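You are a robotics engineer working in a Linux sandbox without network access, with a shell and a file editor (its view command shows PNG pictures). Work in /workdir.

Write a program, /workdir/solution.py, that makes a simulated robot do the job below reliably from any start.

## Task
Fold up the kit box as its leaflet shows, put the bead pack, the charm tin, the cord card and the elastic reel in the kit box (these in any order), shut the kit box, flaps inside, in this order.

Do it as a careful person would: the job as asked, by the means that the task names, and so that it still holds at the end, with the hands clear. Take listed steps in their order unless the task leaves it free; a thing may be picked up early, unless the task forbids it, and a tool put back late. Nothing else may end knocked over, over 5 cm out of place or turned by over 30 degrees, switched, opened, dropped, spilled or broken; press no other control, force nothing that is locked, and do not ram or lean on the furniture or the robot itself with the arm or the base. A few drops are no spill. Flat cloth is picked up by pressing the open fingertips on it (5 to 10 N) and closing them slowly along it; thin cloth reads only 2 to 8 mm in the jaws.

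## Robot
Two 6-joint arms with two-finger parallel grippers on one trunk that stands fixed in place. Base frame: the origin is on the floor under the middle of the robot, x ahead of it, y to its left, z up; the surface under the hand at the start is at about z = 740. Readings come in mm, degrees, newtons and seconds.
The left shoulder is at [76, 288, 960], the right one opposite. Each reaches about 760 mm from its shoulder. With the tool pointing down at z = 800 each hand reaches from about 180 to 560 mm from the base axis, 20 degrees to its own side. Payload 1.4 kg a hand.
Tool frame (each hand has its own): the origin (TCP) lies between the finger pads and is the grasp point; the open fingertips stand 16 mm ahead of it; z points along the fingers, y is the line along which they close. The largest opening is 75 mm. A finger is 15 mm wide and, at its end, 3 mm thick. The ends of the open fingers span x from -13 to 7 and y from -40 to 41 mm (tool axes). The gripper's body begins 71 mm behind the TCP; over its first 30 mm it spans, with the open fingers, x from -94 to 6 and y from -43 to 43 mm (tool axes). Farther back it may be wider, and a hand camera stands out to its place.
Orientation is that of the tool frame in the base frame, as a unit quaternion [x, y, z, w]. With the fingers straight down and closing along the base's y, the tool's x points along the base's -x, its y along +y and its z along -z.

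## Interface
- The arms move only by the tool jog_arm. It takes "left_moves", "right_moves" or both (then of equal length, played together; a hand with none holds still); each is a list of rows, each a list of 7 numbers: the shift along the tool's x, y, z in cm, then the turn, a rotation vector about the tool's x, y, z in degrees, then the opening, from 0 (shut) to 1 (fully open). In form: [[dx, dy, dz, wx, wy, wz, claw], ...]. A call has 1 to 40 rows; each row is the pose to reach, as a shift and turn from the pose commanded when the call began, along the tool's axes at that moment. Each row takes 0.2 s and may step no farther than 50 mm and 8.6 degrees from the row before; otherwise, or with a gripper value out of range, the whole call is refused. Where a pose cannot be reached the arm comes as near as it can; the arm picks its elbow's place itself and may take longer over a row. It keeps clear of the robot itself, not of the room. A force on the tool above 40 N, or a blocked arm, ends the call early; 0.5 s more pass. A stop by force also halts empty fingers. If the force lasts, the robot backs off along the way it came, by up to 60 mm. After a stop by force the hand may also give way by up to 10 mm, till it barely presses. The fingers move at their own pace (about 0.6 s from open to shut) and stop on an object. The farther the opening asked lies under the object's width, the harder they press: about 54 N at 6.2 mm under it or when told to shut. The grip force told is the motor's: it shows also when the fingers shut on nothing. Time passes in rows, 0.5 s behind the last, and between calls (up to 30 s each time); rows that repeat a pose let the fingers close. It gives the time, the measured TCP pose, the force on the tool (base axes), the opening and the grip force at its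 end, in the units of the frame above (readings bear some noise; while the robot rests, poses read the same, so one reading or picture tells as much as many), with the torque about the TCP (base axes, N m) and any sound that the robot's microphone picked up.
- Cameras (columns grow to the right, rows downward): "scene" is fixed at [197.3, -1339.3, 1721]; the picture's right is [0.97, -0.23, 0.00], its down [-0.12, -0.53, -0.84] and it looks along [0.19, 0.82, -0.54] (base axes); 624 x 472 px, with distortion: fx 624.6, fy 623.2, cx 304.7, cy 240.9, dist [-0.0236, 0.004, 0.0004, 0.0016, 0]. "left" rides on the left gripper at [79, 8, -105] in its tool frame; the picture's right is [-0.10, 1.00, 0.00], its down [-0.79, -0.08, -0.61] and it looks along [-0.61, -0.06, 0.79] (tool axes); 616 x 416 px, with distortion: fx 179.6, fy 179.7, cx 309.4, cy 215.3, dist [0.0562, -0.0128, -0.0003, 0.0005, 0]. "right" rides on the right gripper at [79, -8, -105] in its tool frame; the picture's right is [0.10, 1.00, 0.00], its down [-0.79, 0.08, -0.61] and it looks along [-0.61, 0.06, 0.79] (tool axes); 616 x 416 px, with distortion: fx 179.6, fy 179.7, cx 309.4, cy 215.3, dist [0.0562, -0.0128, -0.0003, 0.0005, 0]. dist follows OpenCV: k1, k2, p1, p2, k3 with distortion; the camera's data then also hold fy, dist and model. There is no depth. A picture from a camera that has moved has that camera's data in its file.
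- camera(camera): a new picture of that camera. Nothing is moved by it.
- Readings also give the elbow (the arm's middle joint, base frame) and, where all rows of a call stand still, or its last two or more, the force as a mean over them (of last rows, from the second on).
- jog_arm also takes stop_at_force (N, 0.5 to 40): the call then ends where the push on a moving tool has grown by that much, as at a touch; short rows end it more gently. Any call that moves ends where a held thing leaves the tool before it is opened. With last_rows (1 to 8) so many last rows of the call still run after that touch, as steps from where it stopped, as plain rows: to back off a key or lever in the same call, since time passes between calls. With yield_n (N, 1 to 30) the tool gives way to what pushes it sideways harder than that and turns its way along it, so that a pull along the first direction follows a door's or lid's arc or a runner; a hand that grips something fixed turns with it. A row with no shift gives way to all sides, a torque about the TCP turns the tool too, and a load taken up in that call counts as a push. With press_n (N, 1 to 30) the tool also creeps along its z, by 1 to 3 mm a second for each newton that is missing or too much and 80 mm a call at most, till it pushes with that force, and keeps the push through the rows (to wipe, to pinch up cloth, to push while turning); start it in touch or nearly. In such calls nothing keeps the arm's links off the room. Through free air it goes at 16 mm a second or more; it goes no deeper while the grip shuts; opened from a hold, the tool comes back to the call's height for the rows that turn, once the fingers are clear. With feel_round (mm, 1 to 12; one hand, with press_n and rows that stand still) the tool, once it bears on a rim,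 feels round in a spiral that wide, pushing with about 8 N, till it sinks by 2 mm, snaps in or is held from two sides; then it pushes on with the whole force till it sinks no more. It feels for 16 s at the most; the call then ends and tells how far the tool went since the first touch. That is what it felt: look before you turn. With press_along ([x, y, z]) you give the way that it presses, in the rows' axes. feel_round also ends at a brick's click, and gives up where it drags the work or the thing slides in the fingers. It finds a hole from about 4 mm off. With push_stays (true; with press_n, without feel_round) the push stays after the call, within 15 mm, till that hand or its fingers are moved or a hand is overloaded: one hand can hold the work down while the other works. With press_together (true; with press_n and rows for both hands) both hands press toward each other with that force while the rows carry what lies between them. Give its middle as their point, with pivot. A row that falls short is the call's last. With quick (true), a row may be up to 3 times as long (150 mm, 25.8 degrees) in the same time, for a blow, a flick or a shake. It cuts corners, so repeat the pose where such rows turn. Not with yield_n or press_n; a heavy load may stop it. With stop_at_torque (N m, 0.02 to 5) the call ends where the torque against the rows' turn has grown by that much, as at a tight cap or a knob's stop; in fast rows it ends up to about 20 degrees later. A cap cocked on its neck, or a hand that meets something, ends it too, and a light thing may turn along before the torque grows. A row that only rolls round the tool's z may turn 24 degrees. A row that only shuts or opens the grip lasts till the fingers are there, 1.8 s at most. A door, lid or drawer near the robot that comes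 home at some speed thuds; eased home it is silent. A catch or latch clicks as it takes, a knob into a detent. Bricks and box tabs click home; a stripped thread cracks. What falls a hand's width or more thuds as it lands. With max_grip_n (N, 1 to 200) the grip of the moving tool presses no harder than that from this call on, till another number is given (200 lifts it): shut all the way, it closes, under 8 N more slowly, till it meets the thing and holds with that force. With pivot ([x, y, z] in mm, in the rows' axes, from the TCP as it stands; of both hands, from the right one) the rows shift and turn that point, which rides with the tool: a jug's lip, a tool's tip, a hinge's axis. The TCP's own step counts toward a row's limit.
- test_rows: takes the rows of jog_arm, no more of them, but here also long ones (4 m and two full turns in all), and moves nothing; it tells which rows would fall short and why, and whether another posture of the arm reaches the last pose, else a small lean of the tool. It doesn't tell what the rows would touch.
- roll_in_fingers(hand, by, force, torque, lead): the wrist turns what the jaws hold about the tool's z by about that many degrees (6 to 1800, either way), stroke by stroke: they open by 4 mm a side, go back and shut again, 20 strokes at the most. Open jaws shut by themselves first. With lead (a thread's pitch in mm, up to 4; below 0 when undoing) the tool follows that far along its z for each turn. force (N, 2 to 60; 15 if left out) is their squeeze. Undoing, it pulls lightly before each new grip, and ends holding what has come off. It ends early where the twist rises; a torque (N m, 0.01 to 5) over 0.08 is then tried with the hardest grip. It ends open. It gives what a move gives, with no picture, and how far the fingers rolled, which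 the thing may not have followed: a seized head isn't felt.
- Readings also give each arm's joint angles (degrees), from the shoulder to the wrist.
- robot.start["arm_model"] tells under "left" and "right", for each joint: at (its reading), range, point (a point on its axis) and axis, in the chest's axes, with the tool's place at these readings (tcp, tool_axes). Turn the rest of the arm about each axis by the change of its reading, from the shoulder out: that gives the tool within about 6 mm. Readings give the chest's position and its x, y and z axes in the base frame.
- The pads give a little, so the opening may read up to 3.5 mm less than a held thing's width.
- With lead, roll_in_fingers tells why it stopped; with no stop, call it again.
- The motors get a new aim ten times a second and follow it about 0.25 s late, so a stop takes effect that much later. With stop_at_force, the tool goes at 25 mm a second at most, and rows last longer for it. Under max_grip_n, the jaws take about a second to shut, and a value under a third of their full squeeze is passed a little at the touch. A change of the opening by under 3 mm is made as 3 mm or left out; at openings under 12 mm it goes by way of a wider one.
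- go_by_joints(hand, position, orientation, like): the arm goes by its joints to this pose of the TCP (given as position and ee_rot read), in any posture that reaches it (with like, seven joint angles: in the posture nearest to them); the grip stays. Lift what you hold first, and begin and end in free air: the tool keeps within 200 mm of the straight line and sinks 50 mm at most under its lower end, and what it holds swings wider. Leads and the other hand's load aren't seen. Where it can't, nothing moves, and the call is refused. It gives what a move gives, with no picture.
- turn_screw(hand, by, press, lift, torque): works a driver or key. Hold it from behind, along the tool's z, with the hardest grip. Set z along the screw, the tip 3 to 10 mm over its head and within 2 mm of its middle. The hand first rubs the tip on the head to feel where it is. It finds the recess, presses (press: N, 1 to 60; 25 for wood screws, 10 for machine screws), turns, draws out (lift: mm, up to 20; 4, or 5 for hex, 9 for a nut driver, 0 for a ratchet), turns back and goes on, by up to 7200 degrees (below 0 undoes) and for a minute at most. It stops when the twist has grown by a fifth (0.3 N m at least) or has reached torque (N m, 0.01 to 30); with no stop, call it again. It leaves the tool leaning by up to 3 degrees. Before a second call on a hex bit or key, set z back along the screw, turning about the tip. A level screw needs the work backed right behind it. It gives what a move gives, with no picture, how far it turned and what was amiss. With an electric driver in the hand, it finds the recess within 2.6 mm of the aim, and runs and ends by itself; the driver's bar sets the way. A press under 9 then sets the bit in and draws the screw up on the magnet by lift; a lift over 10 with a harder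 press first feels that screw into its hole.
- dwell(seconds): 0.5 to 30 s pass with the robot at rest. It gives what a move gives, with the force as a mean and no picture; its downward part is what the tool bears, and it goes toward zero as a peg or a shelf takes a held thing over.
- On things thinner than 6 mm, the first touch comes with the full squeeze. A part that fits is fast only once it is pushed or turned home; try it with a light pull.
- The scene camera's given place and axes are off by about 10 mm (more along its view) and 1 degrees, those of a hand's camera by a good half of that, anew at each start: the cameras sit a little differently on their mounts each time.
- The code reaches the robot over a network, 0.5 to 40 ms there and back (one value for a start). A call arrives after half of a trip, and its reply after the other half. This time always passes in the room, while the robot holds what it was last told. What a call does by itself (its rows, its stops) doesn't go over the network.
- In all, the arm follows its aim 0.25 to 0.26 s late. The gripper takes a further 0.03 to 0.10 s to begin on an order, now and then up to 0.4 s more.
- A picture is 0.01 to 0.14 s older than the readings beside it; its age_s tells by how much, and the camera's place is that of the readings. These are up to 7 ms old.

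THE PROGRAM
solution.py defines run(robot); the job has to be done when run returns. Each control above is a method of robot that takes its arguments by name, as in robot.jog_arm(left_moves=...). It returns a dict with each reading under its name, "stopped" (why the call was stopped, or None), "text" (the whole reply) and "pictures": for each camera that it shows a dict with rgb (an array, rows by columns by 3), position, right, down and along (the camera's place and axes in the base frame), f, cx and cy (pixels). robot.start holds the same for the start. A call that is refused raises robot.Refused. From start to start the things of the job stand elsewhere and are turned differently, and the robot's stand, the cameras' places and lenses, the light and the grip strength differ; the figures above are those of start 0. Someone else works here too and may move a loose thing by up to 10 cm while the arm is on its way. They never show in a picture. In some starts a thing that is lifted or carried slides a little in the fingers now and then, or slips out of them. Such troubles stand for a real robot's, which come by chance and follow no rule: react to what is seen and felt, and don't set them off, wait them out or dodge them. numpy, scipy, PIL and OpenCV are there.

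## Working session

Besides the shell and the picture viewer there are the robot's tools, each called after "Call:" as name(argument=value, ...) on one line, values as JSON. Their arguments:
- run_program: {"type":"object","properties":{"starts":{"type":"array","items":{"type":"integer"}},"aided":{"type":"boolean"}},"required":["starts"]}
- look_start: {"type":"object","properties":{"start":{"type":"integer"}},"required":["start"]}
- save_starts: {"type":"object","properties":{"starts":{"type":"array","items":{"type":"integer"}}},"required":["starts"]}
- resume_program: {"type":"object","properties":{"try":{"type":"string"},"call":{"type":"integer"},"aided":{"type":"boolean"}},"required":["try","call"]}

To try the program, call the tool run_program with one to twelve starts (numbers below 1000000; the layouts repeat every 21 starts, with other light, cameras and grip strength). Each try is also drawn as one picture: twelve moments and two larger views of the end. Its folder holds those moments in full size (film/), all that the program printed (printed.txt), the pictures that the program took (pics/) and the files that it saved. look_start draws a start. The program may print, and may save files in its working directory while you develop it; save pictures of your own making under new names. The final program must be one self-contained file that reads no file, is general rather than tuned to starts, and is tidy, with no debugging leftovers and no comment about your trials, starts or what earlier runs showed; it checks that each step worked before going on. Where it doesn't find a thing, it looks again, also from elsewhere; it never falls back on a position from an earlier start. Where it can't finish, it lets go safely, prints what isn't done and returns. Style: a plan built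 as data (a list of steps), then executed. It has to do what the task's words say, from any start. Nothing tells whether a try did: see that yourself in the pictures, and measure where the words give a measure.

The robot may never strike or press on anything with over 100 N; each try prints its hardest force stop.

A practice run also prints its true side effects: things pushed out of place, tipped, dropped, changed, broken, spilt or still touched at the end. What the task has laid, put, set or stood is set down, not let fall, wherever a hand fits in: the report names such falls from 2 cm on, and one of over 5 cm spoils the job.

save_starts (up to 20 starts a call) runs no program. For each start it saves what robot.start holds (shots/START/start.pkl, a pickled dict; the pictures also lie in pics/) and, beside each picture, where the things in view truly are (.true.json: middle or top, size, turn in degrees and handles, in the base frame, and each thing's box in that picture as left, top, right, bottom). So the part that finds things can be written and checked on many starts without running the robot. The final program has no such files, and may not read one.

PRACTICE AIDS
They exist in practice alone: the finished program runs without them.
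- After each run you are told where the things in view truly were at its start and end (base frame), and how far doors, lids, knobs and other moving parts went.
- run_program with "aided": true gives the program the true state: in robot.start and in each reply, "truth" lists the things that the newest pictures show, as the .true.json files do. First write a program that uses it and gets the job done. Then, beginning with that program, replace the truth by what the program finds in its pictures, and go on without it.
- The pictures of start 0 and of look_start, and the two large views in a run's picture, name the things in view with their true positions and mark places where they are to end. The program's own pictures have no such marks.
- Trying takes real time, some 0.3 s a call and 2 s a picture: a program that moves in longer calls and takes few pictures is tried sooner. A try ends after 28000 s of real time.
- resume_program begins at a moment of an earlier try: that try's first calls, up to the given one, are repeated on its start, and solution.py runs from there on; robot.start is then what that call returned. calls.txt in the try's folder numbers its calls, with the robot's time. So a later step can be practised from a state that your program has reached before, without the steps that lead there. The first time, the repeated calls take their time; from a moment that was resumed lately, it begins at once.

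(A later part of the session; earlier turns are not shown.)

```bash
cd /workdir && wc -l src/*.py && ls runs | tail -20
```

```text
   234 src/a_geometry.py
   128 src/b_card.py
   381 src/c_vision.py
   247 src/d_motion.py
   125 src/e_scene.py
   161 src/f_planner.py
   132 src/g_strokes.py
   259 src/h_job.py
   556 src/i_steps.py
  2223 total
073_start110
073_start111
073_start117
073_start118
073_start121
073_start122
073_start124
078_start109
079_start126
079_start128
079_start133
079_start134
079_start135
079_start136
079_start137
079_start138
079_start140
079_start141
079_start144
079_start146
```

```bash
cd /workdir && cat src/i_steps.py
```

```text
# ---------------------------------------------------------------- the steps

class Step:
    """A step has a title, the angles at which it leaves creases, the angles to try when looking how they stand,
    teams of hands that can do it, and a way to perform it."""
    title, result, ranges, known_teams = "", {}, {}, None

    def card(self, done=False, without=(), also=None):
        """Points on the card as it stands before or after this step, with some creases bent otherwise."""
        angles = {name: angle for step in PLAN[:PLAN.index(self) + done] for name, angle in step.result.items()}
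        return card_points({**angles, **(also or {})}, without)

    def teams(self, job):
        self.known_teams = self.known_teams or self.find_teams()
        return self.known_teams


class FoldUp(Step):
    """Bend a flat panel so far that it springs back to where it belongs.

    One finger presses the card onto the table, the other grips the panel's edge, and a roll of the hand takes the
    edge up.  Each such stroke leaves the panel steeper, till the jaws can shut and so fold it over.
    """
    LEVEL, ROLL, PRESS, DEEPEST = -2.3, 27.0, 21.0, 42.0

    def __init__(self, name, bend, rest, short, alongs):
        self.name, self.bend, self.rest, self.short, self.alongs = name, bend, rest, short, alongs
        self.title, self.result, self.width = f"fold up the {name}", {name: rest}, PANELS[name].width
        self.ranges = {name: np.arange(0, rest + 25, 3)}
        self.push = -self.PRESS * Z - 3 * PANELS[name].outward

    def find_teams(self):
        first, last = self.inside(0), self.inside(90)
        keys = [(first, self.LEVEL, OPENING), (first, self.ROLL, OPENING), (last, self.ROLL, 10)]
        return [(part,) for hand in HANDS for part in clear_of(self.card(without=[self.name]), parts(
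            hand, partial(astride, self.name), keys, self.alongs, (14, 22, 7), (1, -1), gap=OPENING, push=self.push))]

    def inside(self, angle, spare=5.0):
        """How far inside the crease the inner finger stands, so that the outer one clears a panel at this angle."""
        return min(OPENING - spare - self.width * cos(angle), self.DEEPEST)

    def opening(self, inside, roll, angle):
        """The opening at which the outer finger touches the panel: at its edge first, later on its face."""
        if angle < 90 + roll:
            return inside * cos(roll) + self.width * cos(angle - roll)
        return (inside * sin(angle) + HALF_CARD * (1 + cos(angle))) / sin(angle - roll)

    def stroke(self, arms, part, begin, inside):
        """Take the panel on from an angle; gives the angle to which it was to be bent."""
        hand, flat = part.hand, begin < 10
        at, push, start = partial(part.stroke, inside), {hand: self.push}, self.LEVEL * flat

        def lifted(roll):
            slope = sin(begin - start) + inside * (sin(roll) - sin(start)) / self.width
            return roll + np.degrees(np.arcsin(min(slope, 0.95)))

        def grip(roll, squeeze, **options):
            gap = self.opening(inside, roll, lifted(roll))
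            told = max(gap - 12, self.opening(inside, roll, roll + 78), last)
            arms.go({hand: at(roll, gap)}, push, {hand: told}, degrees=2, max_grip_n=squeeze, **options)

        closing = lifted(self.ROLL) > self.ROLL + 55
        end = self.bend if closing else lifted(self.ROLL)
        last = self.opening(inside, self.ROLL, end) - (1 if closing else 7)
        arms.go({hand: shift(z=8) @ at(start, OPENING)})
        arms.go({hand: shift(z=-1) @ at(start, OPENING)}, {hand: -1.5 * Z}, mm=4, hold=1)
        arms.go({hand: at(start, OPENING)}, {hand: -self.PRESS * Z})
        before = np.inf
        while arms.gap(hand) < before - 1.5:
            before = arms.gap(hand)
            grip(start, 13, hold=2)
        grip(13, 13 if flat else 12)
        grip(self.ROLL, 13 if flat else 8)
        if closing:
            arms.go({hand: at(self.ROLL, last)}, push, {hand: last}, mm=2.5, hold=2, gradually=True, max_grip_n=13)
            arms.wait(12 if end > 140 else 0.5)
        arms.go({hand: at(self.ROLL, arms.gap(hand))}, {hand: -8 * Z})
        arms.go({hand: at(self.ROLL, OPENING)}, {hand: -4 * Z}, {hand: OPENING}, mm=12, gradually=True, max_grip_n=200)
        return end

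    def perform(self, job, part):
        arms, tracker, above = job.arms, job.tracker, part.stroke(self.inside(0), 0, OPENING)
        job.approach({part.hand: above}, gap={part.hand: OPENING})
        spare = 5.0
        while spare < 10:
            begin = tracker.angles[self.name]
            end = self.stroke(arms, part, begin, self.inside(begin, spare))
            arms.go({part.hand: [shift(z=35) @ arms.aim(part.hand), shift(z=85) @ above]}, hold=1)
            job.measure({self.name: np.arange(max(begin - 9, 0), max(0.6 * end, begin) + 12, 3)}, mm=8)
            if tracker.angles[self.name] > self.rest - self.short:
                return
            spare += 2.5 * (tracker.angles[self.name] < begin + 4)
        raise Failed(f"it stands at {tracker.angles[self.name]:.0f} degrees")


class FoldEar(Step):
    """Swing an ear in past its place, so that it springs back to lie along the wall."""

    def __init__(self, hand, end):
        self.hand, self.name, self.side = hand, f"{hand} {end} ear", f"{hand} side"
        self.title, self.result = f"fold in the {self.name}", {self.name: 88}
        self.ranges = {self.side: np.arange(58, 97, 4), self.name: np.arange(-8, 121, 6)}

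    def with_holders(self, workers):
        spots = [(-SIGN[self.hand] * x, 0) for x in (35, 15)]
        return pairs(clear_of(self.card(without=[self.name]), workers, -3),
                     clear_of(self.card(done=True), holders(OTHER[self.hand], spots, OUTWARD[OTHER[self.hand]])))

    def check(self, job):
        job.tracker.expect_angles(self.result)
        angles = job.review(self.ranges)
        if angles[self.name] < 74:
            raise Failed(f"it stands at {angles[self.name]:.0f} degrees")


class FoldBackEar(FoldEar):
    def __init__(self, hand):
        super().__init__(hand, "back")

    def find_teams(self):
        keys = [(-45, 45), (25,), (90,), (165,)]
        return self.with_holders(parts(self.hand, partial(at_back_ear, self.hand), keys, (50, 25, 75), (0, 18)))

    def perform(self, job, worker, holder):
        arms, hand, stroke = job.arms, self.hand, worker.stroke
        job.approach({hand: stroke(-45, 45), holder.hand: holder.stroke()})
        job.hold(holder, 10)
        arms.go({hand: stroke(-45, 45)})
        for begin, end in ((-20, 25), (25, 80), (80, 140), (140, 165)):
            push = 1.2 * np.array([-SIGN[hand] * cos(end), -sin(end), 0])
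            arms.go({hand: [stroke(angle) for angle in np.linspace(begin, end, 6)[1:]]}, push={hand: push}, mm=10)
        arms.go({hand: [stroke(angle) for angle in (140, 115, 90, 70)]}, mm=15)
        self.check(job)


class FoldFrontEar(FoldEar):
    def __init__(self, hand):
        super().__init__(hand, "front")

    def find_teams(self):
        keys = [(-5,), (90,), (170,)]
        return self.with_holders(parts(self.hand, partial(on_front_ear, self.hand), keys, (10, 25, 40), (10, 24), gap=6))

    def perform(self, job, worker, holder):
        arms, hand, stroke = job.arms, self.hand, worker.stroke
        begin = job.tracker.angles[self.name] - 5
        job.approach({hand: stroke(begin), holder.hand: holder.stroke()}, gap={hand: 42})
        job.hold(holder, 10)
        arms.go({hand: stroke(begin)})
        arms.go({hand: stroke(begin + 15)}, gap={hand: 22})
        arms.go({hand: stroke(begin + 35)}, gap={hand: 6}, hold=3)
        arms.go({hand: [stroke(angle) for angle in np.linspace(begin + 45, 170, 14)]}, mm=10, degrees=8, hold=2)
        arms.go({hand: [stroke(angle) for angle in (160, 140, 120, 100, 88)]}, gap={hand: 12}, degrees=8)
        self.check(job)


class LockFront(Step):
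    """Raise the front wall, roll the inner wall over the ears and press its tabs into their slots."""
    title, result = "raise and lock the front wall", {"front wall": 90, "wall top": 81, "inner wall": 98}
    ranges = {"front wall": np.arange(0, 91, 6), "wall top": (0, 28, 54, 80), "inner wall": np.arange(0, 99, 14)}
    TILT = about(np.array([0.0, 260.0, 0.0]), X, -5.5)

    def find_teams(self):
        keys, teams = [(-8,), (12,), (90,), (150,), (200,), (250,)], []
        for hand, s in SIGN.items():
            workers = parts(hand, at_front, keys, (-s, s), s * np.array([10, -15, 35, -35]), (25, 12, 38))
            grips = parts(OTHER[hand], on_side, [()], (OTHER[hand], hand), (90, 270), (15, 28), (42, 30), push=-9 * Z)
            teams += pairs(workers, grips, 25)
        return teams

    def get_under(self, arms, worker, holder):
        """Tip the front off the table and slide the other hand's fingers under it."""
        wedge, grip = worker.stroke(12), holder.stroke()
        wedge = shift(z=8 - tip_of(wedge)[2]) @ wedge
        arms.go({holder.hand: self.TILT @ grip, worker.hand: shift(y=-32, z=40) @ wedge})
        arms.go({worker.hand: shift(y=-28) @ wedge})
        arms.go({worker.hand: wedge}, mm=8)
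        arms.go({holder.hand: grip, worker.hand: wedge}, {holder.hand: (0, -2, -2), worker.hand: (0, 2, 2)}, mm=5, hold=2)

    @staticmethod
    def upright(worker, y, z):
        side, along, pitch = worker.stroke.args
        return reach((along, y, z), turn(Y, side * pitch) @ attitude(270, 0, 0, side))

    @staticmethod
    def take_up(job, worker, wall, curl):
        """Raise a front that is curled already with the outer finger, and bring the inner one down on it."""
        arms, hand, at = job.arms, worker.hand, partial(round_front, *worker.stroke.args)
        stages = np.linspace(min(90 + curl, 200), 220, 6)
        path = [at(stages[0], angle, OPENING)[0] for angle in np.linspace(wall, 90, 5)]
        first = shift(y=-10, z=-2) @ path[0]
        arms.go({hand: shift(z=30) @ first @ shift(z=-60)}, gap={hand: OPENING})
        arms.go({hand: [first @ shift(z=-60), first]}, mm=15)
        job.braced(hand, path, 3 * Y, mm=6)
        job.steer({hand: path[-1]}, 2)
        for stage in stages:
            T, gap = at(stage)
            push = np.array([0, np.interp(stage, [170, 220], [4, 0]), -np.interp(stage, stages[[0, 2]], [0, 5])])
            job.braced(hand, T, push, gap={hand: gap}, mm=4, hold=1, gradually=True)
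        return stages[-1]

    def roll(self, job, worker, begin, between):
        """Push the front up and over.  Where the inner wall lands on an ear, shutting the jaws levers it past."""
        hand, stroke = worker.hand, worker.stroke
        for _ in range(3):
            contact = partial(front_contact, stroke.args[1])
            stage = job.follow(hand, stroke, contact, front_force, begin, 250, front_gap, between)
            if stage > 235:
                return
            if stage < 165:
                break
            begin = 185
            job.braced(hand, self.upright(worker, -57, 36), -5 * Z, gap={hand: 17}, mm=4, hold=3)
            job.braced(hand, stroke(begin), np.zeros(3), gap={hand: front_gap(begin)}, mm=5, hold=1, gradually=True)
        raise Failed("the inner wall does not go over")

    def squeeze(self, arms, worker):
        """Shut the jaws on the walls low down, where the tabs do not jam on the floor."""
        hand, at = worker.hand, partial(self.upright, worker)
        for force in (4, 8, 12):
            arms.go({hand: at(-53, 5)}, {hand: -force * Z}, {hand: 32}, mm=4, hold=2, max_grip_n=200)
            arms.go({hand: at(-61, 6)}, gap={hand: 0}, mm=2.5, hold=3, gradually=True)
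            if arms.gap(hand) < 12:
                return
        raise Failed("the inner wall jams on the floor")

    def draw_in(self, arms, worker):
        """Slide down the squeezed walls with a light grip, which draws the tabs into their slots."""
        hand, at = worker.hand, partial(self.upright, worker)
        for opening in (17, 19, 17):
            self.squeeze(arms, worker)
            arms.go({hand: at(-61, 6)}, gap={hand: opening}, hold=1)
            arms.go({hand: at(-61, 19)}, mm=6)
            arms.go({hand: at(-61, 19)}, gap={hand: 0}, hold=5, max_grip_n=11)
            arms.go({hand: at(-61, 4)}, {hand: -17 * Z}, mm=3, hold=3)
            arms.go({hand: at(-61, 4)}, {hand: -12 * Z}, hold=2, max_grip_n=200)
            if self.locked(arms):
                break
        arms.go({hand: at(-61, 6)}, gap={hand: 30}, hold=3)
        arms.go({hand: at(-61, 85)})

    def press_home(self, job, worker):
        """Press on the wall's top till the tabs click."""
        arms, hand, at = job.arms, worker.hand, partial(self.upright, worker)
        arms.go({hand: at(-61, 85)}, gap={hand: 0}, hold=3)
        for y in (-60, -57, -63):
            arms.go({hand: at(y, 58)})
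            job.steer({hand: at(y, 51)}, 2)
            level = arms.push(hand) * (1, 1, 0)
            for force in (2, 6, 12, 17):
                arms.go({hand: at(y, 46)}, {hand: level - force * Z}, hold=2)
                if self.locked(arms):
                    return
                if arms.tip(hand)[2] < 35:
                    break
            arms.rise(hand, height=62)

    @staticmethod
    def locked(arms):
        return arms.heard.count("click") > 1

    def perform(self, job, worker, holder):
        arms, angles, grip = job.arms, job.tracker.angles, holder.stroke()
        wall, curl = angles["front wall"], angles["wall top"] + angles["inner wall"]

        def keep_up():
            """The box goes with the hand that pinches it."""
            held = arms.frame @ arms.pose(holder.hand) @ inverse(grip)
            yaw = bearing(*held[:2, 0])
            corner = apply(held, tip_of(grip)) - turn(Z, yaw) @ tip_of(grip)
            job.tracker.expect_place((*corner[:2], yaw))
            arms.frame = on_table(job.tracker.place)

        if not self.locked(arms):
            job.approach({holder.hand: grip, worker.hand: worker.stroke(-8)}, gap={holder.hand: 48})
            job.pinch(holder)
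            if curl < 35:
                self.get_under(arms, worker, holder)
            arms.go({holder.hand: grip}, {holder.hand: -12 * Z})
            keep_up()
            if wall + curl < 240:
                self.roll(job, worker, 12 if curl < 35 else self.take_up(job, worker, wall, curl), keep_up)
            else:
                arms.go({worker.hand: [self.upright(worker, -54, z) for z in (80, 30)]}, gap={worker.hand: 42}, mm=15)
            self.draw_in(arms, worker)
            if not self.locked(arms):
                self.press_home(job, worker)
            job.ease(*HANDS)
            arms.go({holder.hand: arms.aim(holder.hand)}, gap={holder.hand: 24}, hold=2)
        if not self.locked(arms):
            raise Failed("the tabs did not click")
        job.tracker.expect_angles({**self.result, **{f"{h} {n}": 90 for h in HANDS for n in ("side", "front ear")}})
        job.review({})


class RaiseLid(Step):
    """Lift the lid by its flap, so that it stays far enough off the table for a hand to get behind it."""
    title, result, SLOPE = "raise the lid", {"back wall": 37, "lid": 3}, 88
    ranges = {"back wall": np.arange(0, 57, 4), "lid": np.arange(-4, 33, 4)}

    def find_teams(self):
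        workers = parts("left", on_flap, [(0,), (45,), (self.SLOPE,)], (12, 0, 25), (1,), gap=34)
        upright = np.vstack([self.card(), self.card(also={"back wall": 80, "lid": 15})])
        spots = parts("right", pressing, [()], [(0, 0), (0, 18)], (270, 235, 300), (32, 44, 20), (15, 32), (-1,),
                      push=-9 * Z)
        return pairs(workers, clear_of(upright, spots))

    def perform(self, job, worker, holder):
        arms, hand = job.arms, worker.hand
        stroke = partial(worker.stroke, flap=job.tracker.angles["flap"])
        begin = job.tracker.angles["back wall"] + job.tracker.angles["lid"]

        def contact(slope):
            return tip_of(stroke(slope)), unit(tip_of(stroke(slope + 2)) - tip_of(stroke(slope - 2)))

        job.approach({hand: stroke(begin, out=45), holder.hand: holder.stroke()}, gap={hand: 34})
        job.hold(holder, 10)
        arms.go({hand: stroke(begin, out=45)})
        arms.go({hand: stroke(begin)}, mm=12)
        job.grip(hand, stroke(begin), "flap")
        job.follow(hand, stroke, contact, lambda slope: 2.0, begin, self.SLOPE, step=15)
        arms.wait(5)
        job.braced(hand, [stroke(slope) for slope in (75, 60, 45)], np.zeros(3), mm=20)
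        arms.go({hand: stroke(45)}, gap={hand: 40}, hold=2)
        arms.go({hand: stroke(45, out=50)})
        job.tracker.expect_angles(self.result)
        angles = job.review(self.ranges)
        if angles["back wall"] < 22:
            raise Failed("the back wall does not stay up")


class Pack(Step):
    """Take a good from where it lies and set it down on the box's floor."""

    def __init__(self, name):
        self.name, self.good, self.title = name, GOODS[name], f"put the {name} in the box"

    def span(self, camera):
        """The good's size along the jaws, with the camera at a bearing from its length."""
        return self.good.length if camera % 180 else self.good.width

    def obstacles(self):
        """Points on the card and on the goods that are packed before this one."""
        points = [self.card()]
        for good in (step.good for step in PLAN[:PLAN.index(self)] if isinstance(step, Pack)):
            top = patch(np.subtract(good.slot, 40), np.add(good.slot, 40), 4, 3 + good.height - TABLE)
            points.append(top[good.distance(top, (*good.slot, 0), good.length) < 0])
        return np.vstack(points)

    def best_pick(self, job, hand, camera, pitch):
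        """The best grasp that can end with this attitude in the box, and its margin."""
        place, span = job.table.goods[self.name], self.span(camera)
        points = apply(inverse(on_table(place)) @ on_table(job.tracker.place), self.obstacles())
        cameras = camera + np.arange(0, 360, 20 if self.good.round else 180)
        rated = [(None, -np.inf)]
        for play in (24, 10):
            picks = parts(hand, grasp, [((0, 0), job.table.foot(place))], cameras, [pitch], gap=min(span + play, OPENING))
            rated += [(pick, job.planner.margin(pick, on_table([place]), self.name)[0] + pick.cost - 4 * (play < 24))
                      for pick in clear_of(points[norm(points) < 250], picks, 0)]
        return max(rated, key=lambda pair: pair[1])

    def teams(self, job):
        if self.name not in job.table.goods:
            self.find(job)
        teams, points = [], self.obstacles()
        for hand, camera in itertools.product(("right", "left"), (180, 270, 0, 90)):
            drops = parts(hand, grasp, [(self.good.slot, 3.0)], [camera], (21, 12, 30, 38), gap=self.span(camera) + 6)
            for drop in clear_of(points, drops, 0):
                drop.cost += np.clip(7 - self.best_pick(job, hand, *drop.stroke.args)[1], 0, 50)
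                drop.cost += (self.span(camera) > 50) + 2 * (hand == "left")
                teams.append((drop,))
        return teams

    def find(self, job):
        if not any(job.spot(self.name, job.view(views)) for views in SURVEY):
            raise Failed("it is not to be seen")

    def over(self, job, pick, place, height):
        return inverse(job.arms.frame) @ on_table(place) @ pick.stroke((0, 0), job.table.foot(place) + height)

    @staticmethod
    def headway(job, T, least):
        """How high a hand has to go between a pose and the box's floor; the lid may be in between."""
        return least if tip_of(T)[1] < 60 else job.headroom()

    def take(self, job, pick):
        """Look at the good on the way down, feel how high it stands, and shut the fingers on it."""
        arms, goods, hand, name = job.arms, job.table.goods, pick.hand, self.name
        first = goods[name]

        def over(height):
            return self.over(job, pick, goods[name], height)

        def go_down(height, gap):
            if norm(goods[name][:2] - first[:2]) > 35:
                raise Failed("it has been moved")
            arms.go({hand: over(height)}, gap={hand: gap}, mm=15, hold=1)

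        high = self.headway(job, over(0), 95)
        arms.rise(hand, height=max(high, self.headway(job, arms.pose(hand), 100)))
        arms.rise(OTHER[hand], height=job.headroom())
        arms.travel({hand: over(high), OTHER[hand]: None}, gap={hand: OPENING})
        arms.go({hand: over(85)})
        pictures = [arms.picture(hand)]
        if not (job.spot(name, pictures, first) or job.spot(name, pictures)):
            del goods[name]
            raise Failed("it is gone")
        go_down(42, OPENING)
        if job.spot(name, closer := [arms.picture(hand)], goods[name]):
            pictures = closer
        go_down(20, pick.gap)
        arms.go({hand: over(-9)}, {hand: -1.5 * Z}, mm=6, hold=1)
        higher = arms.tip(hand)[2] - job.table.foot(goods[name]) - HALF_CARD
        if higher > 12:
            raise Failed("a finger stands on something")
        job.spot(name, pictures, goods[name], higher)
        arms.go({hand: over(higher)}, mm=5, hold=1)
        job.steer({hand: over(higher)})
        arms.go({hand: over(higher)}, {hand: arms.push(hand)}, {hand: 0.0}, hold=6, max_grip_n=16)
        return goods.pop(name)

    @staticmethod
    def set_down(arms, hand, T):
        arms.go({hand: shift(z=6) @ T}, mm=12)
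        arms.go({hand: shift(z=-2) @ T}, push={hand: -1.5 * Z}, mm=3, hold=1)
        held = arms.gap(hand)
        arms.go({hand: arms.pose(hand)}, gap={hand: held + 9}, hold=3, max_grip_n=200)
        arms.rise(hand, height=100)
        return held

    def perform(self, job, drop):
        arms, hand, (camera, pitch) = job.arms, drop.hand, drop.stroke.args

        def check(gap):
            if abs(gap - self.span(camera)) > 7:
                raise Failed("it is not between the fingers")

        pick = self.best_pick(job, hand, camera, pitch)[0]
        if pick is None:
            raise Failed("there is no room for the fingers")
        source = self.take(job, pick)
        check(arms.gap(hand))
        try:
            high = self.headway(job, arms.pose(hand), 62)
            arms.go({hand: self.over(job, pick, source, high - BOARD.height)}, mm=20)
            check(arms.gap(hand))
            arms.travel({hand: drop.stroke(self.good.slot, high), OTHER[hand]: None})
            check(arms.gap(hand))
            job.look_again(hand)
            arms.go({hand: drop.stroke(self.good.slot, 52)}, mm=10, hold=1)
            check(self.set_down(arms, hand, drop.stroke(self.good.slot, 3)))
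        except Failed:
            if arms.laden(hand):
                arms.rise(hand, height=job.headroom())
                arms.travel({hand: self.over(job, pick, source, 64)})
                self.set_down(arms, hand, self.over(job, pick, source, 0))
            raise


class Shut(Step):
    """Push the lid over, steer its flap behind the front wall with a finger, and press it down."""
    title, result = "shut the box", {"back wall": 90, "lid": 90, "flap": 90}
    ranges = {"back wall": np.arange(26, 95, 4), "lid": np.arange(0, 101, 4)}
    RADIUS = 60.0

    def find_teams(self):
        pushers = parts("left", on_lid, [(37, 3, self.RADIUS, 60, 20), (90, 40, self.RADIUS, 40),
                                         (90, 65, self.RADIUS, 35), (90, 90, self.RADIUS, 35)], (15, 28, 0), (1,))
        guides = parts("right", before_box, [(-45, 43, 60), (-45, 43, 60), (-96, 59, 13), (-50, 51, 13)], (20, 30, 10), (-1,))
        return pairs(pushers, guides)

    def perform(self, job, pusher, guide):
        arms, front = job.arms, guide.stroke
        wall, lid = (job.tracker.angles[name] for name in ("back wall", "lid"))

        def stroke(raised, off=0.0):
            back = min(raised - lid, 91)
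            return pusher.stroke(back, raised - back, self.RADIUS, np.interp(raised, [45, 140], [60, 35]), off)

        def contact(raised):
            return tip_of(stroke(raised)), unit(tip_of(stroke(raised + 4)) - tip_of(stroke(raised - 4)))

        behind = stroke(wall + lid, 14)
        job.approach({"left": shift(y=85) @ behind, "right": front(-45, 43, 60)})
        arms.go({"left": shift(y=70, z=25) @ behind, "right": front(-45, 52, 60)})
        arms.go({"right": front(-45, 43, 60)}, push={"right": (0, 1, -12)}, mm=5, hold=2)
        arms.go({"left": behind}, mm=15)
        job.follow("left", stroke, contact, lambda raised: 2.0, wall + lid, 153, step=15)
        arms.go({"left": stroke(154), "right": front(-45, 48, 60)}, push={"left": (0, -1.2, -2.5)})
        job.steer({"left": stroke(154), "right": front(-47, 54, 60)}, 2)
        arms.go({"right": [front(-75, 60, 60), front(-100, 64, 45), front(-98, 59, 13)]}, mm=12, push={"right": arms.push("right")})
        job.steer({"left": stroke(159), "right": front(-94, 59, 13)}, 2)
        for y, z in ((-78, 59), (-72, 56), (-66, 53), (-60, 51), (-55, 50)):
            job.steer({"left": stroke(158), "right": front(y, z, 13)})
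        for _ in range(6):
            job.steer({"left": stroke(158), "right": front(-50, 51, 13)})
            if arms.tip("right")[1] > -53:
                break
        height = max(arms.tip("left")[2], tip_of(stroke(158))[2])
        for raised in (162, 166, 169, 170, 170, 170):
            job.steer({"left": stroke(raised), "right": front(-51, 51, 13)})
            if arms.tip("left")[2] < height - 7:
                break
        arms.go({"right": front(-80, 56, 13)}, mm=10)
        arms.go({"left": stroke(176)}, push={"left": (0, -2, -4)}, mm=4)
        job.steer({"left": stroke(179)}, 3)
        job.ease("left")
        job.tracker.expect_angles(self.result)
        angles = job.review(self.ranges)
        if angles["back wall"] + angles["lid"] < 170:
            raise Failed("the lid stands open")


PLAN = [
    FoldUp("left side", 160, 85, 12, (0, 25, -25)), FoldUp("right side", 160, 85, 12, (0, 25, -25)),
    FoldBackEar("left"), FoldFrontEar("left"), FoldBackEar("right"), FoldFrontEar("right"),
    LockFront(),
    FoldUp("flap", 106, 48, 7, (0, 35, -35)),
    FoldUp("left wing", 167, 100, 12, (0, -12, 12)), FoldUp("right wing", 167, 100, 12, (0, -12, 12)),
    RaiseLid(),
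    Pack("bead pack"), Pack("cord card"), Pack("charm tin"), Pack("elastic reel"),
    Shut(),
]
ATTEMPTS = 4


def attempt(job, steps):
    """Do the first of these steps; if it fails, look how things stand and try again, in another way if there is one."""
    team = ()
    for tried in range(ATTEMPTS):
        try:
            if tried:
                job.let_go()
                job.review(steps[0].ranges)
            team = job.make_ready(steps)
            return steps[0].perform(job, *team)
        except Failed as trouble:
            print(f"{steps[0].title}: {trouble}")
            for part in team:
                part.cost += 1.5
    raise Failed(f"{ATTEMPTS} tries did not do it")


def run(robot):
    job, todo = Job(robot), list(PLAN)
    try:
        job.survey()
        while todo:
            attempt(job, todo)
            todo.pop(0)
    except Failed as trouble:
        print(f"Giving up: {trouble}. Not done: {'; '.join(step.title for step in todo)}.")
    try:
        job.let_go()
    except Failed as trouble:
        print(f"The hands may not be clear: {trouble}.")
```

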